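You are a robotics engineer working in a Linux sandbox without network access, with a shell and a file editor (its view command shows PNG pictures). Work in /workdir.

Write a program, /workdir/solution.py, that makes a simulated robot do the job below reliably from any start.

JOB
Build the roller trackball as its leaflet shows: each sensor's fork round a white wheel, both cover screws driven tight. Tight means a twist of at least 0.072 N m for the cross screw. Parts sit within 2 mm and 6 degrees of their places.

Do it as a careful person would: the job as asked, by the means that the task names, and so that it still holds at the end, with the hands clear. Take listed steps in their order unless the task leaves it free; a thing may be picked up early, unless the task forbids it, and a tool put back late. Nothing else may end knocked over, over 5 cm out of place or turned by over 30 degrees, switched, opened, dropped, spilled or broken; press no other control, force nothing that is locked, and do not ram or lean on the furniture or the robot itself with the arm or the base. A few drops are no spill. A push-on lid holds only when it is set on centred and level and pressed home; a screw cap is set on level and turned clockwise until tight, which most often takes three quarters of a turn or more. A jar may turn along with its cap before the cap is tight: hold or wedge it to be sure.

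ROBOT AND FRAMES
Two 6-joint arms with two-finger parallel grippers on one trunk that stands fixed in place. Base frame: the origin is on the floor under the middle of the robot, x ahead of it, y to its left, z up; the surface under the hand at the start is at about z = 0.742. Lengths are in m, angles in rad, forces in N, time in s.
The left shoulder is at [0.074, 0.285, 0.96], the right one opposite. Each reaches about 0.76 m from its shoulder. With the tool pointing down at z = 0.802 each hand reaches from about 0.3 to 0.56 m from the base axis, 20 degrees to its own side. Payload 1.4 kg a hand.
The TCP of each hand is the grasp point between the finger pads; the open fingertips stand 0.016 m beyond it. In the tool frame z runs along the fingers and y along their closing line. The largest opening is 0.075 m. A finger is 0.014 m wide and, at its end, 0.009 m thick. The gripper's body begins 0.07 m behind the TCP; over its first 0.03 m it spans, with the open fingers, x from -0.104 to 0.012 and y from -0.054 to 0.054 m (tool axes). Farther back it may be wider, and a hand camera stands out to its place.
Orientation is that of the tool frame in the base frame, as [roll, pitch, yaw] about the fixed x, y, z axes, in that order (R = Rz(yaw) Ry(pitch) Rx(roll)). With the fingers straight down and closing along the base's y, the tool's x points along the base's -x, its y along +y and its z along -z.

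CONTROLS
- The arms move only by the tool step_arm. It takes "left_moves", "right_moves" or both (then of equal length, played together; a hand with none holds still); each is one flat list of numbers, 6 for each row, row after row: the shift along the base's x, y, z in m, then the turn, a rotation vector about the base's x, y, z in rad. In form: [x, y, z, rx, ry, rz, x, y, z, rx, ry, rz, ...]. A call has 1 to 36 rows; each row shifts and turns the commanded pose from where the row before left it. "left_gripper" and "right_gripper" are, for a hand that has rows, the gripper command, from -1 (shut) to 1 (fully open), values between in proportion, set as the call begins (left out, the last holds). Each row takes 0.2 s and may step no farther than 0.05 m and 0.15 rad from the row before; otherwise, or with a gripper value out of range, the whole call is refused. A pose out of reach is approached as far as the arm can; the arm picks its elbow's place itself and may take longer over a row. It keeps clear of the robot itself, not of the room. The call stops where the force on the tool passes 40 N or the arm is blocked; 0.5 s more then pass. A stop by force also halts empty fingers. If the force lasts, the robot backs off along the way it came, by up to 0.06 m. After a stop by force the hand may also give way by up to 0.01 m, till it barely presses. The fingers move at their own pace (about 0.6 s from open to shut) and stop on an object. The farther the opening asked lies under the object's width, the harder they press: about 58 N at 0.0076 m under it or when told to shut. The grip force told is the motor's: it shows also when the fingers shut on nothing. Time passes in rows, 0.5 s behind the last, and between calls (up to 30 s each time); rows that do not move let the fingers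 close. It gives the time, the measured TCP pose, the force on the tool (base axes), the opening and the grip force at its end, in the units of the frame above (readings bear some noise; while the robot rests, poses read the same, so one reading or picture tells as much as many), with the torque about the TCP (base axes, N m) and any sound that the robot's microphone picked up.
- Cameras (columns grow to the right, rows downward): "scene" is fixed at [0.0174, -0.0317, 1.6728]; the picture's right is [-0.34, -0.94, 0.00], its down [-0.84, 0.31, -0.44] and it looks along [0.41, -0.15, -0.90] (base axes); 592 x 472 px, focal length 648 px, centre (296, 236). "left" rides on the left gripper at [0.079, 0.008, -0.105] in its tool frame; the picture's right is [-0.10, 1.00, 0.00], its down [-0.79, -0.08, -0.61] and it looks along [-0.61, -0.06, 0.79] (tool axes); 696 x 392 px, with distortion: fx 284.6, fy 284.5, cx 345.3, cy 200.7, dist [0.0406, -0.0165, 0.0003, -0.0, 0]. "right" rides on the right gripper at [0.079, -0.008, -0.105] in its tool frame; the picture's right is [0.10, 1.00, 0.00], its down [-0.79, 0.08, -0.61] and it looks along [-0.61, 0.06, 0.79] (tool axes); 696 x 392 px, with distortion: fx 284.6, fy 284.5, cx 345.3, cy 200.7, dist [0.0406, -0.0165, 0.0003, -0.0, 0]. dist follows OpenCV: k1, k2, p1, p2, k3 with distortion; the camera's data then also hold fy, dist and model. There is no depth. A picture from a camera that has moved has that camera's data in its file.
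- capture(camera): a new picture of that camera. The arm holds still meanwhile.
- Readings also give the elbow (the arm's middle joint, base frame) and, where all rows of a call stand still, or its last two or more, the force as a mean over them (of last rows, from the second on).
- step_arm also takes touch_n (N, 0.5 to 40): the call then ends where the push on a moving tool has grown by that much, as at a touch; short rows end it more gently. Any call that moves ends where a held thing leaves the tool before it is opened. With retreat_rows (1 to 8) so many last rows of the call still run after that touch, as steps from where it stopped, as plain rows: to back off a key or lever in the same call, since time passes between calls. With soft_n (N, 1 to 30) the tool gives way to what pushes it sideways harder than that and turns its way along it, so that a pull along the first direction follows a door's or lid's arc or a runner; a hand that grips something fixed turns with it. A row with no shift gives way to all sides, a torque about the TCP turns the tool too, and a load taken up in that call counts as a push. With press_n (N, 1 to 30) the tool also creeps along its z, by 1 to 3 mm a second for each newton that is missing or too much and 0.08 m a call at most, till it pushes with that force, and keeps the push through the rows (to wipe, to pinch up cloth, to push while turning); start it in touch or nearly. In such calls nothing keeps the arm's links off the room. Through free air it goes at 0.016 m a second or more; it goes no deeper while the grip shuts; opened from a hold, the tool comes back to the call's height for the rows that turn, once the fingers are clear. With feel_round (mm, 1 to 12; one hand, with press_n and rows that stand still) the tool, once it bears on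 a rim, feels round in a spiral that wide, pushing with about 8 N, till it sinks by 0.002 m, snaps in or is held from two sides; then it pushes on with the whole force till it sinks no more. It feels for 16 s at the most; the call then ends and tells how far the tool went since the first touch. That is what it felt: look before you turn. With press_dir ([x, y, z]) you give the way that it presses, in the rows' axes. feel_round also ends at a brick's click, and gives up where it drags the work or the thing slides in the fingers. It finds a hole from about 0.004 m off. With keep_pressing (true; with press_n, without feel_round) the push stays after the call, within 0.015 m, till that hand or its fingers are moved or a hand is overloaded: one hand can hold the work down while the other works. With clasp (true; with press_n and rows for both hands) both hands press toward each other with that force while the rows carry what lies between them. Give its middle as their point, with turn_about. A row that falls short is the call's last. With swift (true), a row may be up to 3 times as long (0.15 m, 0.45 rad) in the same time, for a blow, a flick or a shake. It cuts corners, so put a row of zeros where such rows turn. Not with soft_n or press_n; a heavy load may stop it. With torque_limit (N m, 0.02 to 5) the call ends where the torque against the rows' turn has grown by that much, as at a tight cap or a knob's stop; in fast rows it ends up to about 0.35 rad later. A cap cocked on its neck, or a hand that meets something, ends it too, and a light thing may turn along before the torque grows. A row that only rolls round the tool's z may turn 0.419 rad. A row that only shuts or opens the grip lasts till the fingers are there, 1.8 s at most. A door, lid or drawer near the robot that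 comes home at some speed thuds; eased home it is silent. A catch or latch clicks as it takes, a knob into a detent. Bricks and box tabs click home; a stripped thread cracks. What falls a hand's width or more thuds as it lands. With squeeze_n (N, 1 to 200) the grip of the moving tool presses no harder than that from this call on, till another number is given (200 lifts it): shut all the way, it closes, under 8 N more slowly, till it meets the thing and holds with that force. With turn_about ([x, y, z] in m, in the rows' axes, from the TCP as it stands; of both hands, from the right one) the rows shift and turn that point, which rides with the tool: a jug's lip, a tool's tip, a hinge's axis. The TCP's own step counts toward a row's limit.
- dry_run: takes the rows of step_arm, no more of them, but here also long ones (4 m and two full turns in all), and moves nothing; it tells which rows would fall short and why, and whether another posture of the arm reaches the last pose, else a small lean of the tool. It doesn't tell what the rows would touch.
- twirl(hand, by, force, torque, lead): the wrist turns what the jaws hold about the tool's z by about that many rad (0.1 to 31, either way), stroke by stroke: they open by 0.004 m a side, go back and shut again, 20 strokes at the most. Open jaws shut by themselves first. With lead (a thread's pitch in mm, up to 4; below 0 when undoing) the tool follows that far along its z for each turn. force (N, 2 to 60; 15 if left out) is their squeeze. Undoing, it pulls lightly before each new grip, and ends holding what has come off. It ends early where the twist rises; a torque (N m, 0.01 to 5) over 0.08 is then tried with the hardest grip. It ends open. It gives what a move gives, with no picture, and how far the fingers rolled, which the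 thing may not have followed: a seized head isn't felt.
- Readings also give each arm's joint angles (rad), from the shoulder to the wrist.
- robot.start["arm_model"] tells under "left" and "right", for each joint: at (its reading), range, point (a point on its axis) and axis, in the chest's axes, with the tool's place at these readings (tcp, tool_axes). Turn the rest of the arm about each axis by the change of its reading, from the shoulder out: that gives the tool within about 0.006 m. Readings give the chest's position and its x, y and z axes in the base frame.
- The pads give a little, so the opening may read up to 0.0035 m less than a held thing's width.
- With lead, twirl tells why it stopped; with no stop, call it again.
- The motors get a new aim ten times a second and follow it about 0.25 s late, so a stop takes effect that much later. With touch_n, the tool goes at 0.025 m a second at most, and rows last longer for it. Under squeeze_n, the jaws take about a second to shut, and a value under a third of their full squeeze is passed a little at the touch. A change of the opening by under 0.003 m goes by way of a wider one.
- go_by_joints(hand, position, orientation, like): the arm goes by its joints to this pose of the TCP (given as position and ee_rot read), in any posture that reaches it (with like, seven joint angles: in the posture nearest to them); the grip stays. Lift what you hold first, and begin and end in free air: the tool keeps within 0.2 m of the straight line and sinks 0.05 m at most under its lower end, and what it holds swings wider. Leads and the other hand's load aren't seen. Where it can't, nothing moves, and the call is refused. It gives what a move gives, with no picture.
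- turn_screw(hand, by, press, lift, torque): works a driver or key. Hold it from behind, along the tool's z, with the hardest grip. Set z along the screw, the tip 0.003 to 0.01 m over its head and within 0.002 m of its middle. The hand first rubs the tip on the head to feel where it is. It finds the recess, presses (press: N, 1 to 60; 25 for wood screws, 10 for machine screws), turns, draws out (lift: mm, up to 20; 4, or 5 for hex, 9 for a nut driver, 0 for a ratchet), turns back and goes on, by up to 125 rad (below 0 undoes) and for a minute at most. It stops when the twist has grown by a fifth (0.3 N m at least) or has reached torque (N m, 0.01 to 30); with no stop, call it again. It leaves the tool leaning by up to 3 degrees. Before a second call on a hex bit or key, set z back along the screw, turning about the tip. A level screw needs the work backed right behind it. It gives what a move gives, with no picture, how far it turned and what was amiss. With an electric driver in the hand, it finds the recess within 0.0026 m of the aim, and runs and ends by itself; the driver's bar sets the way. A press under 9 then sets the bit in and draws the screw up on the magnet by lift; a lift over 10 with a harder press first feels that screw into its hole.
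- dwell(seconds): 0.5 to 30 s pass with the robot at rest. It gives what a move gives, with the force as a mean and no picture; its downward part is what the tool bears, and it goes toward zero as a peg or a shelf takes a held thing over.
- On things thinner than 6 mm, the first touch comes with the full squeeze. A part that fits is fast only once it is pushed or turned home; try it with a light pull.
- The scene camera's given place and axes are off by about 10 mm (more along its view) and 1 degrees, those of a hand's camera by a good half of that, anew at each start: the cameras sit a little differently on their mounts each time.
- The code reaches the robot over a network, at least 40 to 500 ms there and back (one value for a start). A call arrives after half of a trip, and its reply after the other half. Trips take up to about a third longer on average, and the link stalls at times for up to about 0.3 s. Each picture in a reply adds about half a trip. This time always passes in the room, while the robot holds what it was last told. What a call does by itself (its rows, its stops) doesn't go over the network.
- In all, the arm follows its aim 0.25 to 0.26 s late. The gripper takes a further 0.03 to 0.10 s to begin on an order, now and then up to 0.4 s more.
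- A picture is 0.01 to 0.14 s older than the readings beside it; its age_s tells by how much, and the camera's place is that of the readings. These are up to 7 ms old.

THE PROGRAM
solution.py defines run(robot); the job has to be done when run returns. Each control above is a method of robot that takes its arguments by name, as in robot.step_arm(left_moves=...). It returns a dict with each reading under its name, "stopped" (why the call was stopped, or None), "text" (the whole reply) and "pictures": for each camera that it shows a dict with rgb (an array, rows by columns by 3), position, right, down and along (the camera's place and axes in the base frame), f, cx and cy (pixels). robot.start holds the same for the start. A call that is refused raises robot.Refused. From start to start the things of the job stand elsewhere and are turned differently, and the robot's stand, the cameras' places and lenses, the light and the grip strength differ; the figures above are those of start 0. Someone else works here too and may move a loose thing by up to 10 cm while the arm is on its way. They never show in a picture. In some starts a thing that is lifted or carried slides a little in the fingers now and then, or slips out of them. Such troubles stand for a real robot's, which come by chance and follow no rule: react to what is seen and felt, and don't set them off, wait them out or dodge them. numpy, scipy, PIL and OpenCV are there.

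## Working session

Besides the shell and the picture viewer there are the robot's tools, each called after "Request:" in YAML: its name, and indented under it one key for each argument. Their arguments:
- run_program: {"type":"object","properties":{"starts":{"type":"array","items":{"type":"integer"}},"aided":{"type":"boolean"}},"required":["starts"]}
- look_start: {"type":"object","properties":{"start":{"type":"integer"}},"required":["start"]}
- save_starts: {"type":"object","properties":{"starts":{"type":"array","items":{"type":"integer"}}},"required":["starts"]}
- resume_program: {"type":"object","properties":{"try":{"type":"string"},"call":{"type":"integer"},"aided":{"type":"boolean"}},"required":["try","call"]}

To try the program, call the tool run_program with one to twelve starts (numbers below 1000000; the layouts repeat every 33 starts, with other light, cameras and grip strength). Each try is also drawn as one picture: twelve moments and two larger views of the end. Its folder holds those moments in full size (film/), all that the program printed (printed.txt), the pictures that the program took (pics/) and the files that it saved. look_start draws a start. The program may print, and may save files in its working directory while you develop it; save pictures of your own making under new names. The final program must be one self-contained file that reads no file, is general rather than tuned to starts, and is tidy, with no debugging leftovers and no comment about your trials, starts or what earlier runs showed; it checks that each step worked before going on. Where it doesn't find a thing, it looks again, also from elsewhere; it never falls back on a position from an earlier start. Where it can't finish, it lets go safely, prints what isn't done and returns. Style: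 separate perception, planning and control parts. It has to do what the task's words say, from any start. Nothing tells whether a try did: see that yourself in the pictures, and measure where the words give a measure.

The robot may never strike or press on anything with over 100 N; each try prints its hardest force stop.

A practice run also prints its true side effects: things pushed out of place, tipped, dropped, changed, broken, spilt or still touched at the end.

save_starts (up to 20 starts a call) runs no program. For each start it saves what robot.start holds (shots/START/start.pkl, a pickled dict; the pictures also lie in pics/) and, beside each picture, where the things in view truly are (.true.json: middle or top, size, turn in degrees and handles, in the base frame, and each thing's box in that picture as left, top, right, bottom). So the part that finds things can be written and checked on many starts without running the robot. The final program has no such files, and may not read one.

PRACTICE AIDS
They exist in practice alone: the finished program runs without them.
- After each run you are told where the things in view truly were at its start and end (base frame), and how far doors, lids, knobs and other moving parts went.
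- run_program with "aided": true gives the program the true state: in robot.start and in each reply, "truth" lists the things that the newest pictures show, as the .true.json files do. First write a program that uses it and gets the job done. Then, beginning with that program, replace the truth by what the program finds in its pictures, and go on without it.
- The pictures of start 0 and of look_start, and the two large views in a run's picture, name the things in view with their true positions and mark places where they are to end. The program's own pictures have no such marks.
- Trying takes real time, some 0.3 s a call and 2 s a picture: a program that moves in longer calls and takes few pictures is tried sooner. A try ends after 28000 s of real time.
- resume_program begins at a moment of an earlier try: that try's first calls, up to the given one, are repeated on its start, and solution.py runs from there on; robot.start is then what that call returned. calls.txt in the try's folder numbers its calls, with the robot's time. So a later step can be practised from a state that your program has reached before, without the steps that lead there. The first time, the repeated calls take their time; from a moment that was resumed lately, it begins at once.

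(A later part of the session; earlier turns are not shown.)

```bash
cd /workdir && cat src/h_plan.py src/k_job.py
```

```text
# ======================================================================================
# Planning
# ======================================================================================

class Trouble(Exception):
    """A step cannot go on as planned."""


def tool_down(x, y, z, yaw=0.0, pitch=0.0):
    """A tool's pose with the fingers down; a pitch (degrees) swings them away from the camera's side."""
    return flat(x, y, yaw * DEG, z) @ turn(y=np.pi - pitch * DEG)


def lattice(xs, ys, zs, spacing):
    """Points on the faces of a box, no farther apart than a spacing (all in mm), the face at its greatest z first."""
    axes = [np.linspace(high, low, int(abs(high - low) / spacing) + 2) for low, high in (zs, ys, xs)]
    points = np.array(list(itertools.product(*axes)))[:, ::-1]
    return points[((points == points.min(0)) | (points == points.max(0))).any(1)] * MM


@functools.lru_cache(maxsize=None)
def finger_skin(opening):
    """Points on the solid of the fingers, which is stepped and stouter than they look, at an opening in mm."""
    steps = [((-7, 6.5), 9.4, (8, 16), 3.5), ((-35, 6), 9.4, (4, 8), 3.5), ((-35, 6), 9.4, (-12, -4), 8),
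             ((-55, 6), 18.2, (-20, -12.5), 7), ((-92, 6), 24.4, (-56, -33), 13)]
    return np.vstack([lattice(xs, (way * opening / 2, way * (opening / 2 + thickness)), zs, spacing)
                      for xs, thickness, zs, spacing in steps for way in (1, -1)])


@functools.lru_cache(maxsize=None)
def body_skin(name):
    """Points on a hand's body, its wrist and its camera, in the tool's frame."""
    camera = lattice((54, 104), np.array([-25, 25]) + (8 if name == "left" else -8), (-130, -80), 26)
    return np.vstack([lattice((-104, 12), (-54, 54), (-100, -62), 25), lattice((-100, 45), (-60, 60), (-135, -100), 40),
                      lattice((-84, -4), (-40, 40), (-200, -135), 42), camera])


def hand_skin(name, opening):
    return np.vstack([finger_skin(opening), body_skin(name)])


class Grip:
    """A way to hold a thing: the tool's pose in its frame, and its width between the pads."""

    def __init__(self, frame, width, opening, cost=0.0):
        self.frame, self.width, self.opening, self.cost = frame, width, opening, cost


def pinch(point, depth, yaw, pitch, tilt=0.0):
    """The tool's pose that pinches a point (mm), with the fingertips reaching a depth below it."""
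    along = 15 - (depth - 5 * abs(np.sin(pitch * DEG))) / np.cos(pitch * DEG)
    return spot(*point, yaw) @ turn(x=tilt * DEG) @ turn(y=np.pi - pitch * DEG) @ spot(1, 0, -along)


@functools.lru_cache(maxsize=None)
def grips_of(shape):
    """The grips from above on each kind of part."""
    pitches, round_about = (-10, 0, 10, 20, 30, 40), range(0, 360, 15)
    if shape in (ENCODER, IDLER):
        grips = [(pinch((0, 0, 0), 4.5, yaw, pitch, tilt), 11.6, 7, abs(tilt) / 40)
                 for yaw in (0, 180) for pitch in pitches for tilt in (-24, -12, 0, 12, 24)]
    elif shape is SENSOR:
        grips = [(pinch((0, 0, 27.9 - reach / 2), reach / 2, yaw, pitch), 16 if yaw % 180 else 9.6, 7, (11 - reach) / 5)
                 for yaw in range(0, 360, 90) for pitch in pitches for reach in (7.5, 11)]
    elif shape is BALL:
        grips = [(pinch((0, 0, 0), 8, yaw, pitch), 50.4, 12, 0) for yaw in round_about for pitch in pitches]
    elif shape is COVER:
        grips = [(pinch((0, 0, 28.2), 3.0, yaw, pitch), 57.8, 10, 1 - np.cos(4 * yaw * DEG))
                 for yaw in round_about for pitch in pitches[:-1]]
    elif shape is SCREW:
        grips = [(pinch((0, 0, -2), 4, yaw, pitch), 9, 8, 0) for yaw in round_about for pitch in pitches]
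    else:
        grips = [(pinch((*hole, 34.5), 5.5, yaw, pitch), 14, 10, 2 - 2 * abs(np.cos((yaw - 45) * DEG)))
                 for hole in SCREW_HOLES for yaw in round_about for pitch in pitches[:-1]]
    return [Grip(frame, width * MM, (width + margin) * MM, cost) for frame, width, margin, cost in grips
            if shape.gap(apply(frame, finger_skin(round(width + 2))), 2 * MM).min() > 0.6 * MM]


def symmetries_of(shape):
    """The turns of a part that make no difference to how it sits."""
    spins = [turn(x=tilt * DEG) for tilt in (-24, -12, 0, 12, 24)]
    if shape in (ENCODER, IDLER):
        return spins + [turn(z=np.pi) @ spin for spin in spins if shape is IDLER]
    return [turn(z=yaw * DEG) for yaw in range(0, 360, {BALL: 15, SCREW: 15, COVER: 180}.get(shape, 360))]


class Planner:
    """Judges poses by reach and clearance, and chooses grips and ways."""

    ROOM = 14 * MM
    HOVER = 35 * MM
    SCREW_REACH = 0.37

    def __init__(self, world, survey):
        self.world, self.survey = world, survey

    def clearance(self, points, skipped=()):
        """For each set of points, the least distance from the table and from the things on it."""
        cloud = points.reshape(-1, 3)
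        heights = self.survey.heights[CHART.cells(cloud)]
        gaps = np.minimum((cloud[:, 2] - TABLE - heights) * np.where(heights > 0.04, 0.35, 1), self.ROOM)
        low = np.flatnonzero(cloud[:, 2] < TABLE + 0.09)
        for thing in self.world.things.values():
            if not isinstance(thing.root(), Hand) and thing not in skipped and thing.carrier not in skipped:
                gaps[low] = np.minimum(gaps[low], thing.shape.gap(apply(inverse(thing.where()), cloud[low]), self.ROOM))
        return gaps.reshape(points.shape[:-1]).min(-1)

    def reach_cost(self, hand, joints):
        """Grows toward the joints' limits and toward the robot's own stand; infinite beyond them."""
        read = hand.read_of(joints)
        leeway, costs = hand.chain.leeway(read), np.full(joints.shape[:-1], np.inf)
        within = leeway > 0.06
        points = apply(hand.chain.tool_at(read[within]), np.vstack([finger_skin(75)[::40], body_skin(hand.name)[::2]]))
        stand = np.maximum(points[..., 0] - 0.17, points[..., 2] - 0.862).min(-1)
        costs[within] = (np.maximum(0.3 - leeway[within], 0) / 0.15) ** 2 \
            + np.where(stand > 0.008, (np.maximum(0.025 - stand, 0) / 0.012) ** 2, np.inf)
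        return costs

    def ease(self, hand, tools, lift=HOVER):
        """The cost of reaching each of some tool poses from a height above it."""
        costs = self.reach_cost(hand, hand.chain.solve(tools))
        within = np.isfinite(costs)
        costs[within] = np.maximum(costs[within], self.reach_cost(hand, hand.chain.solve(shift(z=lift) @ tools[within])))
        return costs + (1 + tools[..., 2, 2]) * 8

    def room_cost(self, hand, tool, grip, thing):
        """The cost of the narrow places round a hand that takes or leaves a thing."""
        cloud = np.vstack([finger_skin(round(grip.width / MM)), hand_skin(hand.name, round(grip.opening / MM))])
        room = self.clearance(apply(tool, cloud), (thing,))
        return (max(6 * MM - room, 0) / (2 * MM)) ** 2 if room > 0.5 * MM else np.inf

    def takings(self, thing, hands=HANDS):
        """The (cost, hand, grip) by which a thing can be taken, or the grip that holds it now."""
        if isinstance(thing.carrier, Hand):
            return [(0.0, thing.carrier, Grip(inverse(thing.frame), thing.grip.width, thing.grip.opening))]
        grips = grips_of(thing.shape)
        tools = thing.where() @ np.array([grip.frame for grip in grips])
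        found = [(cost + grip.cost + self.room_cost(hand, tool, grip, thing), hand, grip)
                 for hand in (self.world.hands[name] for name in hands)
                 for cost, tool, grip in zip(self.ease(hand, tools), tools, grips) if cost < 12]
        return [taking for taking in found if np.isfinite(taking[0])]

    def transfer(self, thing, seats, extra=0.0, lift=HOVER, hands=HANDS):
        """The best (cost, hand, grip, seat's index) for bringing a thing to one of some seats."""
        seats = np.array(seats)
        options = [(cost, hand, grip, index) for taking, hand, grip in self.takings(thing, hands)
                   for index, cost in enumerate(taking + extra + self.ease(hand, seats @ grip.frame, lift)) if cost < np.inf]
        best = (np.inf, None, None, None)
        for cost, hand, grip, index in sorted(options, key=lambda option: option[0])[:400]:
            if cost < best[0] - 0.3:
                cost += self.room_cost(hand, seats[index] @ grip.frame, grip, thing)
                best = min(best, (cost, hand, grip, index), key=lambda option: option[0])
        return best

    def free_poses(self, thing, places, yaws, margin):
        """The level poses, of some places and yaws, at which a thing has bare table under and round it."""
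        free = self.survey.bare & (self.survey.heights == 0)
        for other in self.world.things.values():
            if other.carrier is None and other is not thing:
                free &= ~footprint(other)
        low, high = thing.shape.corners.min(0) - margin, thing.shape.corners.max(0) + margin
        base = np.array([(x, y, 0) for x in np.linspace(low[0], high[0], 17) for y in np.linspace(low[1], high[1], 17)])
        poses = np.array([flat(*place, yaw) for place in places for yaw in yaws])
        return poses[free[CHART.cells(apply(poses, base))].all(1)]

    def relay(self, thing, seat):
        """Where to stand a part down so that it can be taken anew by a grip that suits its seat."""
        places = itertools.product(np.arange(0.26, 0.47, 0.025), np.arange(-0.36, 0.15, 0.025))
        poses = self.free_poses(thing, places, np.arange(0, 360, 30) * DEG, 20 * MM)
        onward = np.full(len(poses), np.inf)
        for hand, grip in itertools.product(self.world.hands.values(), grips_of(thing.shape)):
            cost = grip.cost + self.ease(hand, (seat @ grip.frame)[None])[0]
            if cost < 6 and len(poses):
                cost += self.room_cost(hand, seat @ grip.frame, grip, thing)
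                onward = np.minimum(onward, cost + self.ease(hand, poses @ grip.frame))
        if not np.isfinite(onward).any():
            raise Trouble(f"no place to regrip the {thing.name}")
        return poses, onward + np.linalg.norm(poses[:, :2, 3] - thing.where()[:2, 3], axis=1) * 2

    def fitting_costs(self, thing, seat, moves):
        """The cost of bringing a part to its seat, for each of some ways in which the housing may be moved."""
        costs = np.full(len(moves), np.inf)
        takings = sorted(self.takings(thing), key=lambda taking: taking[0])
        for name in HANDS:
            hand, options = self.world.hands[name], []
            for cost, _, grip in [taking for taking in takings if taking[1] is hand][:16]:
                for symmetry in symmetries_of(thing.shape):
                    tool = seat @ symmetry @ grip.frame
                    options.append((cost + self.room_cost(hand, tool, grip, thing), tool))
            for cost, tool in sorted(options, key=lambda option: option[0])[:30]:
                open_to_gain = cost < costs
                costs[open_to_gain] = np.minimum(costs[open_to_gain], cost + self.ease(hand, moves[open_to_gain] @ tool))
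        return costs

    def stations(self, housing, groups):
        """Poses for the housing, its own first, and what the job costs at each; groups are (parts, seats)."""
        here = housing.where()
        places = [here[:2, 3], *itertools.product(np.arange(0.27, 0.42, 0.02), np.arange(-0.26, 0.0, 0.02))]
        poses = self.free_poses(housing, places, yaw_of(here) + np.arange(0, 360, 15) * DEG, 5 * MM)
        poses = np.array([here] + [here @ turn(z=k * np.pi / 2) for k in (1, 2, 3)] + list(poses[::1 + len(poses) // 400]))
        costs = np.where(self.screw_reach(poses) > self.SCREW_REACH, 2.0, 0.0)
        for parts, seats in groups:
            table = [[np.minimum(self.fitting_costs(part, here @ seat, poses @ inverse(here)), 8 if part.shape is SENSOR else 50)
                      for seat in seats] for part in parts]
            costs += np.min([sum(row[index] for row, index in zip(table, order))
                             for order in itertools.permutations(range(len(seats)), len(parts))], 0)
        return poses, costs

    def screw_reach(self, poses):
        """How far the farther screw is from the right arm's base, for poses of the housing."""
        holes = apply(poses, np.c_[SCREW_HOLES, (0, 0)] * MM)
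        return np.linalg.norm((holes - self.world.hands["right"].chain.base)[..., :2], axis=-1).max(-1)

    def vantage(self, place):
        """The hand, and its pose, for a close look at a place."""
        sights = [(x, z, yaw, pitch) for x in (0, 35, 70) for z in (60, 95, 130) for yaw in range(0, 360, 30)
                  for pitch in (-10, 10, 30)]
        tools = np.array([tool_down(*place, yaw, pitch) @ spot(-x, 0, -z) for x, z, yaw, pitch in sights])
        options = [(cost + z / 25 + x / 70 + 0.5 * (hand.name == "left"), hand, tool) for hand in self.world.hands.values()
                   for cost, tool, (x, z, _, _) in zip(self.ease(hand, tools, 0), tools, sights) if cost < np.inf]
        for _, hand, tool in sorted(options, key=lambda option: option[0]):
            if self.clearance(apply(tool, hand_skin(hand.name, 75))) > 0.9 * self.ROOM:
                return hand, tool
        raise Trouble("a place is out of sight")

    def lifted(self, hand, joints, height):
        """Joint angles that raise the tool, drawing it in toward the shoulder where the reach needs it."""
        tool = hand.chain.tool_at(joints)
        inward = unit((hand.chain.base - tool[:3, 3]) * [1, 1, 0])
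        tries = hand.chain.solve(np.array([pose(height * (UP + share * inward)) @ tool for share in (0, 0.4, 0.8, 1.4)]))
        return tries[(self.reach_cost(hand, tries) + [0, 0.5, 1, 1.5]).argmin()]

    def way(self, hand, goal):
        """Joint angles to pass through, from where a hand is to a goal, clear of everything."""
        start, opening = hand.joints(), round(hand.opening / MM)
        cloud = [hand_skin(hand.name, opening)[::2]]
        cloud += [apply(thing.frame, thing.shape.points[::1 + len(thing.shape.points) // 150])
                  for thing in self.world.things.values() if thing.carrier is hand]
        home = hand.chain.solve(pose(hand.chain.base) @ turn(z=(start[0] + goal[0]) / 2) @ tool_down(0.29, 0, 0.93))
        home[5] = (start[5] + goal[5]) / 2
        best, least = None, np.inf
        for height, detour in itertools.chain(itertools.product((0, 0.03, 0.06, 0.1), [[]]), [(0.04, [home])]):
            stations = [start, self.lifted(hand, start, height), *detour, self.lifted(hand, goal, height), goal] \
                if height else [start, goal]
            path = np.vstack([np.linspace(a, b, 3 + int(np.abs(b - a).max() / 0.06)) for a, b in zip(stations, stations[1:])])
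            room = self.clearance(apply(hand.chain.tool_at(path), np.vstack(cloud)))
            allowed = min(room[0], room[-1], self.ROOM)
            cost = 20 * height + len(detour) + np.maximum(allowed - room, 0).max() / (2 * MM) \
                + 100 * np.isinf(self.reach_cost(hand, path[2:-1])).any() + 100 * (room.min() < min(allowed, 2 * MM) - MM)
            if cost < least:
                best, least = stations[1:], cost
            if least <= 20 * (height + 0.03):
                break
        if least > 100:
            raise Trouble(f"no clear way for the {hand.name} hand")
        return best


class Job(Handler):
    """The steps of the leaflet."""

    # For each kind of part: the height over its seat at which it meets the rim, and the height it comes from.
    ENTRIES = {ENCODER: (3.2 * MM, 0.03), IDLER: (3.2 * MM, 0.03), SENSOR: (10.4 * MM, 0.035), BALL: (1.5 * MM, 0.045),
               COVER: (3.2 * MM, 0.055), SCREW: (6 * MM, 0.035)}

    def steps(self):
        return [("find the parts", self.find_parts),
                ("place the housing", self.place_housing),
                ("fit the first encoder roller", lambda: self.fit_one_of("encoder roller", ENCODER_SEATS)),
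                ("fit the second encoder roller", lambda: self.fit_one_of("encoder roller", ENCODER_SEATS)),
                ("fit the idler roller", lambda: self.fit_one_of("idler roller", [IDLER_SEAT])),
                ("fit the first sensor", lambda: self.fit_one_of("sensor", SENSOR_SEATS)),
                ("fit the second sensor", lambda: self.fit_one_of("sensor", SENSOR_SEATS)),
                ("set the ball in", lambda: self.fit_one_of("ball", [BALL_SEAT])),
                ("put the cover on", self.close)]

    def named(self, kind):
        return [thing for name, thing in self.things.items() if name.startswith(kind)]

    def find_parts(self):
        unseen = self.look_around()
        if unseen:
            raise Trouble("cannot see the " + " and the ".join(unseen))
        rest = self.things["rest"]
        rest.shape = REST
        for name, shape, frame in zip(("encoder roller 1", "encoder roller 2", "idler roller", "screw 1", "screw 2"),
                                      (ENCODER, ENCODER, IDLER, SCREW, SCREW), ROLLER_RESTS + SCREW_RESTS):
            self.things.setdefault(name, Thing(name, shape, frame, rest))
        self.survey.chart()
        self.find_small(["ball"], BALL, self.survey.blobs(RED, 0.03, (1100, 3200)))
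        self.find_small(["sensor 1", "sensor 2"], SENSOR, self.survey.blobs(GREEN, 0.022, (50, 800)))
        self.survey.chart()

    def find_small(self, names, shape, places):
        """Takes a close look at some places until the named things are found."""
        names = [name for name in names if name not in self.things]
        for place in places[:7]:
            if not names:
                return
            if any(np.linalg.norm((thing.where()[:3, 3] - place)[:2]) < 15 * MM for thing in self.things.values()):
                continue
            try:
                hand, tool = self.planner.vantage(place)
            except Trouble:
                continue
            arm = self.use(hand)
            self.travel(arm, tool, 0.075)
            view = self.look(arm)
            fit = self.survey.identify(view, shape, place, [shift(z=0.03 * (shape is BALL))])
            if fit.share > 0.55:
                frame = view.camera() @ fit.frame
                thing = Thing(names.pop(0), shape, pose(frame[:3, 3]) if shape is BALL else levelled(frame))
                self.world.set_down(thing)
                self.world.observe(view, thing)
        if names:
            raise Trouble("cannot find the " + " and the ".join(names))

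    def place_housing(self):
        """Turns and shifts the housing, where that brings its seats within easier reach."""
        housing = self.things["housing"]
        groups = [(self.named("encoder roller"), ENCODER_SEATS), (self.named("idler roller"), [IDLER_SEAT]),
                  (self.named("sensor"), SENSOR_SEATS)]
        for _ in range(3):
            poses, costs = self.planner.stations(housing, groups)
            cost, hand, grip, index = self.planner.transfer(housing, poses, costs, 0.05)
            if cost + 5 > costs[0]:
                return
            self.take(hand, housing, grip, 0.05)
            self.lay_down(housing, poses[index])
            if costs[index] < costs.min() + 5:
                return

    def fit_one_of(self, kind, seats):
        """Brings one of the loose parts of a kind to one of the empty seats."""
        housing = self.things["housing"]
        parts = [part for part in self.named(kind) if part.carrier is not housing]
        seats = [seat for seat in seats if not any(
            part.carrier is housing and np.linalg.norm((part.frame - seat)[:3, 3]) < 8 * MM for part in self.named(kind))]
        entry, lift = self.ENTRIES[parts[0].shape]
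        turns = np.array(symmetries_of(parts[0].shape))

        def plan(part, seat):
            return self.planner.transfer(part, housing.where() @ seat @ turns, lift=lift)

        costs = np.array([[min(plan(part, seat)[0], 30) for seat in seats] for part in parts])
        order = min(itertools.permutations(range(len(seats))), key=lambda order: costs[range(len(parts)), order].sum())
        first = min(range(len(parts)), key=lambda k: (not isinstance(parts[k].carrier, Hand), costs[k, order[k]]))
        part, seat = parts[first], seats[order[first]]
        if part.shape is SENSOR and costs[first, order[first]] > 9:
            self.regrip(part, housing.where() @ seat)
        if not isinstance(part.carrier, Hand):
            _, hand, grip, _ = self.feasible(plan(part, seat), part)
            self.take(hand, part, grip)
        self.insert(part, seat @ turns[self.feasible(plan(part, seat), part)[3]], entry, lift, 4.0)
        self.locate(self.arms[self.nearest_hand(part)], part)

    def close(self):
        """Puts the cover on; from then on the housing and all that is in it count as one thing."""
        self.fit_one_of("cover", [COVER_SEAT])
        housing = self.things["housing"]
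        self.survey.wanted.remove(self.things["cover"])
        for part in [part for part in self.things.values() if part.carrier is housing]:
            del self.things[part.name]
        housing.shape = CLOSED

    def nearest_hand(self, thing):
        return min(HANDS, key=lambda name: np.linalg.norm((self.world.hands[name].where() - thing.where())[:3, 3]))

    @staticmethod
    def feasible(plan, thing):
        if not np.isfinite(plan[0]):
            raise Trouble(f"there is no room or reach to move the {thing.name}")
        return plan

    def regrip(self, part, seat):
        """Stands a part down where it can be taken by a grip that suits its seat."""
        poses, onward = self.planner.relay(part, seat)
        _, hand, grip, index = self.feasible(self.planner.transfer(part, poses, onward), part)
        if part.carrier is not hand:
            self.take(hand, part, grip)
        self.lay_down(part, poses[index])
```

```bash
cd /workdir && cat src/f_search.py src/g_survey.py; cat dev/harness.py dev/trailer.py dev/build.sh; cat tmp/x_screw.py
```

```text
UNSEEN, BARE, DARK, PALE, BLUE, GREEN, RED, OTHER = range(8)
TINTS = dict(grey=DARK, black=DARK, ring=DARK, rubber=DARK, chrome=DARK, cream=PALE, white=PALE, blue=BLUE,
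             handle=BLUE, green=GREEN, red=RED)
AGREEMENT = np.maximum(np.eye(8), 0.1)
AGREEMENT[BARE, BARE + 1:] = AGREEMENT[BARE + 1:, BARE] = -0.3
AGREEMENT[:, UNSEEN] = 0.2


class Grid:
    """Square cells over the part of the table that the arms can reach."""

    CORNER = np.array([0.05, -0.68])

    def __init__(self, cell):
        self.cell = cell
        self.size = (round(0.78 / cell), round(1.3 / cell))

    def places(self, cells):
        return self.CORNER + (np.asarray(cells) + 0.5) * self.cell

    def cells(self, places):
        index = ((np.asarray(places)[..., :2] - self.CORNER) / self.cell).astype(int)
        return np.clip(index[..., 0], 0, self.size[0] - 1), np.clip(index[..., 1], 0, self.size[1] - 1)

    def disc(self, radius):
        return cv2.getStructuringElement(cv2.MORPH_ELLIPSE, (2 * round(radius / self.cell) + 1,) * 2)


CHART = Grid(3 * MM)


def silhouette(picture, bodies, margin, tint=None):
    """The pixels that bodies (shape, pose in the camera's frame) cover, or only their pieces of one tint."""
    mask = np.zeros((picture.height, picture.width), np.uint8)
    for shape, frame in bodies:
        for points, material in shape.pieces:
            points = apply(frame, points * MM)
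            points = points[points[:, 2] > 0.01]
            if len(points) > 2 and tint in (None, TINTS.get(material)):
                pixels = np.clip(picture.project(points), -2000, 2000).round().astype(np.int32)
                cv2.fillConvexPoly(mask, cv2.convexHull(pixels), 1)
    return cv2.dilate(mask, np.ones((2 * margin + 1,) * 2, np.uint8)) > 0


def chart_of(view, image, height):
    """An image redrawn from above, as if all that it shows lay at one height over the table."""
    places = CHART.places(np.indices(CHART.size).reshape(2, -1).T)
    points = np.c_[places, np.full(len(places), TABLE + height)]
    camera = view.camera()
    local = apply(inverse(camera), points)
    pixels = view.picture.project(local)
    steep = np.linalg.norm(places - camera[:2, 3], axis=1) < 2.0 * (camera[2, 3] - TABLE)
    pixels[~steep | (local[:, 2] < 0.5 * np.linalg.norm(local, axis=1))] = -1
    return cv2.remap(image, pixels.reshape(*CHART.size, 2).astype(np.float32), None, cv2.INTER_NEAREST)


def open_pixels(view):
    """A mask of the pixels that the camera's own hand leaves free."""
    mask = silhouette(view.picture, [(view.jaws, inverse(view.hand.mount))], 5)
    rows = np.flatnonzero(mask.mean(1) > 0.45)
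    mask[rows[0] if len(rows) else -40:] = True
    return np.uint8(~mask)


def work_area(view):
    """The colours that a picture shows in the middle of the table."""
    rgb = chart_of(view, view.picture.rgb * view.open[..., None], 0)
    rows, columns = CHART.cells([(0.22, -0.5), (0.5, 0.3)])
    rgb = rgb[slice(*rows), slice(*columns)]
    return rgb[rgb.min(2) > 0.15]


def white_balance(views):
    """The gains that give the commonest colour in a camera's pictures the table's tint."""
    rgb = np.vstack([work_area(view) for view in views]) / COLOURS["table"]
    tint = np.log(rgb[:, [0, 2]] / rgb[:, 1:2])
    counts, reds, blues = np.histogram2d(*tint.T, bins=60, range=[(-0.3, 0.3)] * 2)
    red, blue = np.unravel_index(cv2.GaussianBlur(counts, (0, 0), 2).argmax(), counts.shape)
    usual = tint[np.linalg.norm(tint - [reds[red], blues[blue]], axis=1) < 0.06].mean(0)
    return np.exp([-usual[0], 0, -usual[1]])


def tints_of(view):
    """Sorts the pixels of a picture from high up into a few classes of colour."""
    rgb = work_area(view) / COLOURS["table"]
    plain = rgb[np.abs(np.log(rgb / rgb[:, 1:2])).max(1) < 0.05, 1]
    table = COLOURS["table"] * (np.percentile(plain, 60) if len(plain) > 50 else 1.0)
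    level = np.log(cv2.GaussianBlur(view.picture.rgb, (0, 0), 0.7) / table + 0.15)
    light, red, blue = level[..., 1], level[..., 0] - level[..., 1], level[..., 2] - level[..., 1]
    tints = np.select([view.open == 0, red > 0.55, (red < -0.18) & (blue < -0.15), (blue > 0.13) & (red < -0.06),
                       (red > 0.07) & (blue > -0.35) & (light > np.where(blue < -0.09, -0.5, 0.15)),
                       light < -0.8, np.abs(blue) > 0.16,
                       red > 0.04 + 0.04 * np.clip(light + 0.4, 0, 0.5)],
                      [UNSEEN, RED, GREEN, BLUE, PALE, DARK, OTHER, DARK], BARE)
    return tints.astype(np.uint8)


@functools.lru_cache(maxsize=None)
def sketch(shape):
    """A shape from above: points on it and round it, their classes of colour, and their weights."""
    low, high = shape.corners.min(0) - 14 * MM, shape.corners.max(0) + 14 * MM
    places = np.array(list(itertools.product(*(np.arange(low[k], high[k], 3.5 * MM) for k in (0, 1)))))
    depth, piece, _ = shape.cast(50 * UP, unit(np.c_[places, np.full(len(places), -50)]))
    tints = np.array([TINTS.get(shape.materials[index], OTHER) if index >= 0 else BARE for index in piece])
    heights = 50 - depth[piece >= 0]
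    gaps, nearest = cKDTree(places[piece >= 0]).query(places)
    keep = (tints != OTHER) & ((piece >= 0) | ((gaps > 6 * MM) & (gaps < 13 * MM)))
    weights = np.bincount(tints[keep])[tints[keep]] ** -0.5
    return np.c_[places, heights[nearest]][keep], tints[keep], weights / weights.sum()


def agreement(view, shape, frames):
    """How well a picture's colours agree with a shape at each of some poses."""
    points, expected, weights = sketch(shape)
    local = apply(inverse(view.camera()) @ np.array(frames), points)
    seen = cv2.remap(view.tints, view.picture.project(local).astype(np.float32), None, cv2.INTER_NEAREST)
    return AGREEMENT[expected, seen] @ weights


def propose_large(view, shape, lying):
    """Poses at which a large shape's colours agree with the picture, the best first."""
    points, expected, weights = sketch(shape)
    chart = chart_of(view, view.tints, apply(lying, points)[:, 2].mean())
    layers = {tint: cv2.blur(np.float32(AGREEMENT[tint, chart]), (3, 3))[::2, ::2] for tint in set(expected)}
    half = int(np.linalg.norm(points[:, :2], axis=1).max() / (2 * CHART.cell)) + 1
    yaws, scores = np.arange(0, 360, 7.5) * DEG, []
    for yaw in yaws:
        cells = np.rint(apply(turn(z=yaw), points)[:, :2] / (2 * CHART.cell)).astype(int) + half
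        scores.append(0)
        for tint, layer in layers.items():
            kernel = np.zeros((2 * half + 1,) * 2, np.float32)
            np.add.at(kernel, tuple(cells[expected == tint].T), weights[expected == tint])
            scores[-1] = scores[-1] + cv2.filter2D(layer, -1, kernel, borderType=cv2.BORDER_CONSTANT)
    scores, found = np.array(scores), []
    floor = max(0.42, 0.75 * scores.max())
    while len(found) < 4 and scores.max() > floor:
        index, row, column = np.unravel_index(scores.argmax(), scores.shape)
        scores[np.abs(wrap(yaws - yaws[index])) < 0.7, max(row - 10, 0):row + 11, max(column - 10, 0):column + 11] = 0
        frame = flat(*CHART.places((2 * row, 2 * column)), yaws[index])
        for step in (5, 5, 2.5, 2.5):
            tries = [frame @ spot(x, y, 0, 0.7 * yaw) for x, y, yaw in itertools.product((0, -step, step), repeat=3)]
            frame = tries[agreement(view, shape, np.array(tries) @ lying).argmax()]
        found.append(frame @ lying)
    return found


def propose_small(view, tints, tint, height, areas):
    """Places, at a height over the table, of the blobs of one colour and of a fitting area."""
    _, _, stats, middles = cv2.connectedComponentsWithStats(cv2.dilate(np.uint8(tints == tint), np.ones((2, 2))))
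    camera, found = view.camera(), []
    for (_, _, width, tall, area), middle in zip(stats[1:], middles[1:]):
        local = view.picture.rays(middle - 0.5)[0]
        ray = camera[:3, :3] @ local
        reach = (TABLE + height - camera[2, 3]) / min(ray[2], -1e-3)
        size = area * (reach / view.picture.focal[0]) ** 2 * local[2] ** 3
        if ray[2] < -0.42 and areas[0] < size / MM ** 2 < areas[1] and area > 0.3 * max(width, tall) ** 2:
            found.append(camera[:3, 3] + reach * ray)
    return found


def levelled(frame, lying=np.eye(4)):
    """The nearest pose at which a thing lies on the table in its usual way."""
    frame = frame @ inverse(lying)
    return flat(*frame[:2, 3], yaw_of(frame)) @ lying


def footprint(thing):
    outline = np.int32(CHART.cells(apply(thing.where(), thing.shape.corners)))[::-1].T.copy()
    return cv2.fillConvexPoly(np.zeros(CHART.size, np.uint8), cv2.convexHull(outline), 1) > 0


def large_patches(mask, area):
    _, labels, stats, _ = cv2.connectedComponentsWithStats(np.uint8(mask))
    return (labels > 0) & (stats[labels, cv2.CC_STAT_AREA] * CHART.cell ** 2 > area)


class Survey:
    """Finds the things of the job in views from high up, and charts whatever else is in the way."""

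    PROPOSED = np.diag(np.square([5 * MM, 5 * MM, 1 * MM, 0.2 * DEG, 0.5 * DEG, 4 * DEG]))

    def __init__(self, world):
        self.world, self.views = world, []
        self.heights = np.zeros(CHART.size)
        self.bare = np.zeros(CHART.size, bool)
        self.wanted = [Thing("housing", HOUSING, None), Thing("cover", COVER, None),
                       Thing("rest", LOADED_REST, None), Thing("driver", DRIVER, None)]

    def take_in(self, views):
        """Works through a new set of views."""
        self.views = views
        for hand in self.world.hands.values():
            own = [view for view in views if view.hand is hand]
            if own and hand.mount_spread is None:
                hand.gain = white_balance(own)
                for view in own:
                    view.picture.rebalance(hand.gain)
                    hand.calibrate(view.picture)
                    del view.open
        unseen = set(self.wanted)
        for least, things in ((0.62, self.wanted), (0.47, unseen)):
            for view in views if things else ():
                self.world.age(view)
                unseen -= {thing for thing in list(things) if self.sight(view, thing, least)}
        for cover in self.wanted:
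            if cover.shape is COVER and cover not in unseen and self.hole_shade(cover, np.pi / 2) < self.hole_shade(cover, 0):
                self.world.turn_over(cover, np.pi / 2)
        return [thing.name for thing in unseen]

    def hole_shade(self, cover, angle):
        """How light the views are where the cover's holes would be, were it turned by an angle."""
        holes = apply(cover.where() @ turn(z=angle), np.c_[SCREW_HOLES, (23.1, 23.1)] * MM)
        around = np.array(list(itertools.product(np.arange(-3, 3.1) * MM, np.arange(-3, 3.1) * MM, [0])))
        shades = [view.picture.sample(view.picture.project(apply(inverse(view.camera()), hole + around * scale))[None]).mean(-1)
                  for view in self.views for hole in holes[view.shows(holes)] for scale in (1, 3)]
        return np.median([near.min() / np.median(wide) for near, wide in zip(shades[::2], shades[1::2])] or [1])

    def sight(self, view, thing, least):
        """Looks for a large thing where it is believed to be, then all over the picture."""
        world, known = self.world, thing.name in self.world.things
        if known:
            doubt = world.doubt(view, thing)
            if view.shows(apply(thing.where(), thing.shape.points)).mean() < 0.3 and not thing.lost:
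                return False
            if np.diag(doubt)[:2].max() < (9 * MM) ** 2 and world.observe(view, thing, least=least - 0.08):
                return True
        lying = LYING_DRIVER if thing.shape is DRIVER else np.eye(4)
        trials = [Thing(thing.name, thing.shape, frame) for frame in propose_large(view, thing.shape, lying)]
        fits = [world.match(view, trial, world.doubt(view, trial) + self.PROPOSED) for trial in trials]
        fit = max(fits, key=lambda fit: fit.share * np.sqrt(fit.count), default=None)
        if fit is None or fit.share < least or fit.count < 130:
            return False
        frame = view.camera() @ fit.frame
        if known and thing.shape is COVER and abs(wrap(yaw_of(frame) - yaw_of(thing.frame))) > 0.8:
            frame = frame @ turn(z=np.pi / 2 * np.round((yaw_of(thing.frame) - yaw_of(frame)) / (np.pi / 2)))
        step = step_of(inverse(thing.frame) @ frame) if known else None
        if not known or step @ np.linalg.solve(doubt + self.PROPOSED, step) > 25:
            thing.frame = levelled(frame, lying)
            world.set_down(thing, 0.05)
        return world.observe(view, thing, inverse(view.camera()) @ frame, least - 0.08) is not None

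    def unexplained(self, view, tint=None):
        """A picture's classes of colour, without the pixels in which known things (or their pieces of a tint) show."""
        return np.where(silhouette(view.picture, self.world.bodies(view), 4, tint), np.uint8(UNSEEN), view.tints)

    def blobs(self, tint, height, areas):
        """Places where the views agree on a blob of one colour that no known thing explains, the surest first."""
        sightings, charts = [], []
        for view in self.views:
            tints = self.unexplained(view, tint)
            sightings += propose_small(view, tints, tint, height, areas)
            charts.append(chart_of(view, tints, height))
        ranked = []
        while sightings:
            gaps = np.linalg.norm(np.array(sightings)[:, None] - sightings, axis=2)
            gaps = gaps[(gaps < 12 * MM).sum(1).argmax()]
            place = np.median(np.array(sightings)[gaps < 12 * MM], 0)
            open_views = sum(chart[CHART.cells(place)] != UNSEEN for chart in charts)
            ranked.append(((gaps < 12 * MM).sum() / (open_views + 1.5), place))
            sightings = [sighting for sighting, gap in zip(sightings, gaps) if gap > 20 * MM]
        return [place for merit, place in sorted(ranked, key=lambda entry: -entry[0]) if merit > 0.12]

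    def identify(self, view, shape, place, lyings=(np.eye(4),)):
        """The best fit of a small shape near a place, over its yaws and its ways of lying."""
        trials = [Thing("unknown", shape, flat(*place[:2], yaw * DEG) @ lying)
                  for lying in lyings for yaw in range(0, 360, 360 if shape is BALL else 20)]
        spread = np.diag(np.square([5 * MM, 5 * MM, 4 * MM if shape is BALL else 1 * MM, 1 * DEG, 1 * DEG, 10 * DEG]))
        return max((self.world.match(view, trial, spread) for trial in trials), key=lambda fit: fit.share * np.sqrt(fit.count))

    def chart(self):
        """Charts the bare table, and how high the things may be that hide the rest of it."""
        bare, busy = np.zeros(CHART.size, bool), np.zeros(CHART.size, bool)
        for view in self.views:
            chart = chart_of(view, self.unexplained(view), 0)
            bare |= cv2.morphologyEx(np.uint8(chart == BARE), cv2.MORPH_OPEN, CHART.disc(9 * MM)) > 0
            busy |= chart > BARE
        for thing in self.world.things.values():
            bare |= cv2.dilate(np.uint8(footprint(thing)), CHART.disc(12 * MM)) > 0
        far = CHART.places(np.indices(CHART.size).transpose(1, 2, 0))[..., 0] > 0.62
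        bare &= ~far | large_patches(bare, 0.01)
        solid = np.uint8((busy | far) & ~bare & (np.cumsum(bare, 0) > 8))
        solid = cv2.morphologyEx(solid, cv2.MORPH_OPEN, CHART.disc(12 * MM))
        depth = cv2.distanceTransform(solid, cv2.DIST_L2, 5) * CHART.cell
        signs = large_patches(solid & far, 0.02)
        for row in range(len(signs) - 2, 0, -1):
            signs[row] |= signs[row + 1] & (solid[row] > 0)
        depth = np.maximum(depth, np.cumsum(signs, 0) * CHART.cell)
        self.heights = np.minimum(np.maximum(np.minimum(6 * depth, 0.04), 2.75 * depth), 0.27)
        self.bare = bare


"""Dev wrapper: logs replies and fits, checkpoints each step, resumes from a checkpoint."""
import pickle,time,traceback,io,numpy as np,os
def dump(g,obj,f):
    shapes={id(v):k for k,v in g.items() if isinstance(v,g['Shape'])}
    class P(pickle.Pickler):
        def persistent_id(s,o):
            if isinstance(o,g['Shape']) and id(o) in shapes: return 'g:'+shapes[id(o)]
            if isinstance(o,type) and g.get(o.__name__) is o and o.__module__==g['Shape'].__module__: return 'g:'+o.__name__
            if isinstance(o,Tap): return 'robot'
            if isinstance(o,g['View']): return 'none'
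    P(f,protocol=4).dump(obj)
def load(g,f,robot=None):
    class U(pickle.Unpickler):
        def persistent_load(s,k): return robot if k=='robot' else None if k=='none' else g[k[2:]]
    return U(f).load()
class Tap:
    def __init__(s,robot,calls=0): s.robot=robot;s.start=robot.start;s.Refused=robot.Refused;s.calls=calls;s.log=[];s.pics=0;s.t=0
    def __getattr__(s,n):
        def f(**k):
            r=getattr(s.robot,n)(**k);s.calls+=1;s.t=r.get('time',s.t)
            if n=='capture': s.pics+=1
            s.log.append((s.calls,n,k,r))
            if n not in('capture','step_arm') or r.get('stopped'): say(f"#{s.calls} {n}: {r.get('stopped')} "+str({a:b for a,b in r.items() if not a.startswith(('left_','right_','chest')) and a not in('text','pictures','stopped','truth')})[:500])
            return r
        return f
OUT=[]
def say(*a): OUT.append(' '.join(map(str,a)));open('trace.txt','a').write(OUT[-1]+'\n')
def watch(g,tap,fits):
    np.set_printoptions(precision=1,suppress=True,linewidth=200);MM=1e-3;DEG=np.pi/180
    def six(v): return '['+' '.join(f'{x:.1f}' for x in v/np.array([MM]*3+[DEG]*3))+']'
    g['six']=six;g['say']=say
    W=g['World'];A=g['Arm'];H=g['Handler']
    def wrap(C,n,after,before=None):
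        o=getattr(C,n);o=getattr(o,'orig',o)
        def f(*a,**k):
            b=before(*a,**k) if before else None
            try: r=o(*a,**k)
            except Exception:
                if n=='check_held': after(None,b,*a,**k)
                raise
            after(r,b,*a,**k);return r
        f.orig=o;setattr(C,n,f)
    last={};recent=[]
    def m(r,b,s,view,thing,spread,start=None):
        recent.append(r);back=g['inverse'](view.camera());last.update(fit=r,guess=back@thing.where(),bodies=s.bodies(view,thing),up=back[:3,2],spread=spread)
    wrap(W,'match',m)
    def note(kind):
        def f(r,b,s,view,thing,*a,**k):
            F=last['fit'];c=getattr(view,'call',0)
            say(f"  #{c} {kind} {thing.name} {'ok' if r else 'FAIL'} {F.share:.2f} n{F.count:.0f} {six(g['step_of'](g['inverse'](last['guess'])@F.frame))}")
            keep(view,thing,F.frame)
        return f
    def keep(view,thing,frame):
            fits.append(dict(call=getattr(view,'call',0),name=thing.name,shape=thing.shape,frame=frame,guess=last['guess'],spread=last['spread'],up=last['up'],bodies=[(x if x is not view.jaws and len(x.pieces)!=5 else ('jaws',float(np.abs(x.pieces[0][0][:,1]).min()*2+.1)),y) for x,y in last['bodies']],gain=view.hand.gain,hand=view.hand.name))
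    wrap(W,'observe',note('obs'));wrap(W,'inspect',note('ins'))
    def held(r,b,s,view,thing,*a,**k):
        d=g['step_of'](b[1]@thing.frame@g['inverse'](b[0])@g['inverse'](b[1]));say(f"  #{view.call} held {thing.name} "+' | '.join(f'{x.share:.2f} n{x.count:.0f}' for x in (recent[-2:] if thing.shape is not g['SCREW'] else [max(recent[-21:],key=lambda f:f.count)]))+(f' -> {six(d)}' if np.abs(d).max()>1e-9 else ''));keep(view,thing,g['inverse'](view.camera())@thing.where())
    wrap(H,'check_held',held,lambda s,view,thing,*a,**k:(thing.frame,g['spot'](0,0,-11)))
    wrap(A,'view',lambda r,b,s:setattr(r,'call',tap.calls))
    def fo(r,b,s,path,push=0.,opening=None):
        e=g['gap_between'](s.chain.tool_at(path[-1]),s.hand.where());say(f"  #{tap.calls} {s.name[0]} move{len(path)}{' push' if push else ''} err {six(e)} at {s.hand.where()[:3,3]/MM}")
    wrap(A,'follow',fo)
    wrap(A,'set_jaws',lambda r,b,s,o,**k:say(f"  #{tap.calls} jaws {o} -> {s.hand.opening/MM:.1f} {tap.log[-1][3].get(s.name+'_finger_force')}N"))
    def rel(s,arm,thing,carrier): 
        if carrier is not None: say(f"  release {thing.name} at {six(g['step_of'](g['inverse'](carrier.where())@thing.where()))}")
    wrap(H,'release',lambda *a,**k:0,rel)
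    wrap(H,'take',lambda *a,**k:0,lambda s,hand,thing,grip,*a,**k:say(f"  take {thing.name} {hand.name} tool z {(thing.where()@grip.frame)[:3,2].round(2).tolist()} x {(thing.where()@grip.frame)[:3,0].round(2).tolist()}"))
    wrap(g['Survey'],'identify',lambda r,b,s,view,shape,place,*a:say(f'  #{view.call} identify {place/MM} {r.share:.2f} n{r.count:.0f}'))
def run(g,robot,resume=None,stop=99,extra=None,skip=()):
    t0=time.time();fits=[];first=0;i=-1;name=''
    if resume:
        calls=int(os.path.basename(resume).split('_')[2][:-4]);first=int(os.path.basename(resume).split('_')[1])
        tap=Tap(robot,calls);job=load(g,open(resume,'rb'),tap);job.survey.views=[]
    else: tap=Tap(robot);job=g['Job'](tap)
    watch(g,tap,fits)
    try:
        for i,(name,step) in enumerate(job.steps()):
            if i<first or i in skip: continue
            with open(f'ck_{i}_{tap.calls}.pkl','wb') as f: dump(g,job,f)
            if i>=stop: break
            say(f'== {i} {name} (call {tap.calls}, t {tap.t:.0f}, real {time.time()-t0:.0f})')
            (job.attempt(name,step) if hasattr(job,'attempt') else step())
        else:
            with open(f'ck_{max(i+1,first)}_{tap.calls}.pkl','wb') as f: dump(g,job,f)
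        if extra: exec(open(extra).read(),dict(g,job=job,tap=tap))
        print(f'reached the end: {tap.calls} calls, {tap.pics} pictures, t {tap.t:.0f}, real {time.time()-t0:.0f}')
    except Exception as e:
        say(traceback.format_exc());print('FAILED in',i,name,repr(e)[:200],'call',tap.calls)
    finally:
        with open('end.pkl','wb') as f: dump(g,job,f)
        with open('fits.pkl','wb') as f: dump(g,fits,f)
        import cv2
        for c,n,k,r in tap.log:
            for p in r.get('pictures',{}).values(): p['rgb']=cv2.imencode('.png',p['rgb'])[1] if p['rgb'].ndim==3 else p['rgb']
        pickle.dump(([{k:v for k,v in tap.start.items()}],tap.log),open('log.pkl','wb'))


# ---- development only ----
import sys as _sys
_sys.path.insert(0, "/workdir/dev")
import harness as _harness
def run(robot):
    _harness.run(globals(), robot, **_DEV)
#!/bin/bash
# usage: dev/build.sh 'dict(resume=...,stop=...)'   (no argument: dev build from the start)
cd /workdir; cat src/[a-y]_*.py dev/trailer.py > solution.py; echo "_DEV = ${1:-dict()}" >> solution.py; python -m py_compile solution.py && python -m pyflakes solution.py 2>/dev/null | grep -v "import" | head
housing=job.things['housing']
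for k,hole in enumerate(SCREW_HOLES):
    part=job.things[f'screw {k+1}'];turns=np.array(symmetries_of(SCREW));seat=spot(*hole,64.8)
    plan=lambda:job.planner.transfer(part,housing.where()@seat@spot(0,0,-6)@turns,lift=.035)
    _,hand,grip,_=plan();job.take(hand,part,grip);arm=job.use(hand);seat=seat@turns[plan()[3]]
    goal=lambda h:shift(z=h)@housing.where()@seat@inverse(part.frame)
    rel=lambda:six(step_of(inverse(housing.where()@seat)@part.where()@shift(z=-.02))+[0,0,.02,0,0,0])
    job.travel(arm,goal(.03));job.check_held(job.look(arm,housing),part,fresh=True)
    tip=apply(part.frame,[0,0,-.02])
    for attempt in range(5):
        aside = spot(*(0.6 * np.sqrt(attempt) * np.array([np.cos(2.4 * attempt), np.sin(2.4 * attempt)])), 0)
        arm.slide(*[goal(8*MM)][:attempt==0],arm.poised(aside@goal(-1*MM),3.5*MM));job.look(arm,housing)
        arm.trim(aside@goal(-1*MM),tip,.005,.25*MM,landing=True);arm.land(aside@goal(-1*MM),tip,4*MM,1.);say('landed',rel())
        job.look(arm,housing);say('seen',rel())
        z=(inverse(housing.where()@seat)@part.where())[2,3]
        if z<-3.2*MM: break
        arm.rise(5*MM)
    arm.slide(shift(z=-6*MM)@arm.hand.where(),pace=2*MM,push=3.);say('pushed',rel())
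    job.look(arm,housing);say('seen',rel())
    arm.slide(shift(z=-3*MM)@arm.hand.where(),pace=2*MM,push=3.);say('pushed',rel())
    job.look(arm,housing);say('seen',rel())
    if k==1:
        r=arm.call('twirl',hand=arm.name,by=6.3,force=10,lead=0.8);arm.let_drift();say('twirled',rel())
    else: arm.set_jaws(grip.opening)
    part.hand_over(housing)
    arm.slide(shift(z=14*MM)@arm.hand.where(),shift(z=35*MM)@arm.hand.where())
    v=job.look(arm,housing);job.world.inspect(v,part,job.IN_SEAT*2,0.1);say('after',rel())
```

```bash
cd /workdir && cat dev/ed.py && cat tmp/t26.py | head -60 && ls runs/017_start4 runs/020_start4 && cat tmp/pics.py && cat dev/showfit.py
```

```text
def sub(f,a,b,n=1):
    f='/workdir/src/'+f if '/' not in f else f
    s=open(f).read();assert s.count(a)==n,(f,a,s.count(a));open(f,'w').write(s.replace(a,b))
def between(f,a,b,new):
    f='/workdir/src/'+f if '/' not in f else f
    s=open(f).read();i=s.index(a);j=s.index(b,i) if b else len(s);open(f,'w').write(s[:i]+new+s[j:])
def app(f,new): open('/workdir/src/'+f,'a').write(new)
import sys;sys.path.insert(0,'/workdir/dev')
from layout import *
W,S,P=layout(4);L,R=W.hands['left'],W.hands['right']
GR=spot(-50,0,0)@turn(y=np.pi/2)@turn(z=np.pi/2)
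keys=list(itertools.product(np.arange(.32,.43,.02),np.arange(0,.101,.02),(.90,.92),range(40,90,10),(25,35,45),(-30,-20,-10,0)))
D=np.array([flat(x,y,yaw*DEG,z)@turn(y=p*DEG)@turn(x=r*DEG) for x,y,z,yaw,p,r in keys])
lw=[];c=0
for h,G,back in [(L,pinch((-20,0,0),8,0,pl),.06) for pl in (0,20)]+[(R,GR,.1)]:
    for b in (0,back):
        q=h.chain.solve(D@G@shift(z=-b));lw.append(h.chain.leeway(q));c=c+P.reach_cost(h,q)
lw=np.min(lw,0);lw[~np.isfinite(c)]=-1;lw-=.05*np.where(np.isfinite(c),c,0)
for i in np.argsort(-lw)[:12]:
    print(np.round(keys[i],2),lw[i].round(2),L.chain.solve(D[i]@pinch((-20,0,0),8,0,0)).round(2),R.chain.solve(D[i]@GR@shift(z=-.1)).round(2),(D[i]@GR@R.mount)[:3,3].round(2))
runs/017_start4:
calls.txt
ck_0_0.pkl
ck_1_27.pkl
ck_8_27.pkl
ck_9_48.pkl
end.pkl
film
film.png
fits.pkl
log.pkl
pics
printed.txt
solution.py
trace.txt

runs/020_start4:
calls.txt
ck_9_48.pkl
end.pkl
film
film.png
fits.pkl
log.pkl
pics
printed.txt
solution.py
trace.txt
import sys,pickle,cv2,numpy as np
run=sys.argv[1];cs=[int(c) for c in sys.argv[2].split(',')];sc=float(sys.argv[3]) if len(sys.argv)>3 else 1
roi=[int(v) for v in sys.argv[4].split(',')] if len(sys.argv)>4 else None
S,L=pickle.load(open(f'/workdir/runs/{run}/log.pkl','rb'));ims=[]
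for c,n,k,r in L:
    if c in cs and n=='capture':
        for p in r['pictures'].values():
            im=cv2.imdecode(p['rgb'],1)[...,::-1]
            if roi: im=im[roi[1]:roi[3],roi[0]:roi[2]]
            im=cv2.resize((255*(im/255.)**.75).astype(np.uint8),None,fx=sc,fy=sc,interpolation=cv2.INTER_CUBIC);cv2.putText(im,f'#{c}',(2,14),0,.5,(0,255,255),1);ims.append(im)
h=max(i.shape[0] for i in ims);w=max(i.shape[1] for i in ims);cols=max(1,min(len(ims),1500//w));rows=-(-len(ims)//cols);M=np.zeros((rows*h,cols*w,3),np.uint8)
for k,i in enumerate(ims): M[k//cols*h:k//cols*h+i.shape[0],k%cols*w:k%cols*w+i.shape[1]]=i
cv2.imwrite('/workdir/tmp/v.png',M)
"""usage: showfit.py run name call,call,... [scale]: draws fits of a run"""
import sys;sys.path.insert(0,'/workdir/dev')
from lib import *
import harness
def loadrun(run):
    g=globals();F=harness.load(g,open(f'/workdir/runs/{run}/fits.pkl','rb'));S,L=pickle.load(open(f'/workdir/runs/{run}/log.pkl','rb'))
    P={c:r['pictures'] for c,n,k,r in L if n=='capture'}
    def pic(f):
        d=dict(P[f['call']][f['hand']]);d['rgb']=cv2.imdecode(d['rgb'],1);return Picture(d,f['gain'])
    def bodies(f): return [(jaws(round(x[1]*2)/2) if isinstance(x,tuple) else x,y) for x,y in f['bodies']]
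    return F,pic,bodies,L
def show(run,sel,scale=5,out='/workdir/tmp/v.png',pad=14,cols=4,plain=False):
    F,pic,bodies,L=loadrun(run);ims=[]
    for name,c in sel:
        for f in F:
            if f['call']==c and f['name'].startswith(name):
                p=pic(f);px=p.project(apply(f['frame'],f['shape'].corners));roi=[*np.maximum(px.min(0)-pad,0).astype(int),*(px.max(0)+pad).astype(int)]
                s=min(scale,420/max(roi[2]-roi[0],roi[3]-roi[1]))
                for n in ((0,1) if plain else (1,)):
                    im=draw(p,[(f['shape'],f['frame'],f['up'])]+bodies(f),s,roi,show=n) if n else cv2.resize((255*np.clip(p.rgb[roi[1]:roi[3],roi[0]:roi[2],::-1],0,1)**.7).astype(np.uint8),None,fx=s,fy=s,interpolation=cv2.INTER_CUBIC)
                    cv2.putText(im,f'#{c}',(2,14),0,.5,(0,255,255),1);ims.append(im)
                break
    h=max(i.shape[0] for i in ims);w=max(i.shape[1] for i in ims);cols=min(cols,len(ims));rows=-(-len(ims)//cols);M=np.zeros((rows*h,cols*w,3),np.uint8)
    for k,i in enumerate(ims): M[k//cols*h:k//cols*h+i.shape[0],k%cols*w:k%cols*w+i.shape[1]]=i
    cv2.imwrite(out,M)
if __name__=='__main__':
    show(sys.argv[1],[(sys.argv[2],int(c)) for c in sys.argv[3].split(',')],plain=len(sys.argv)>4)
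```

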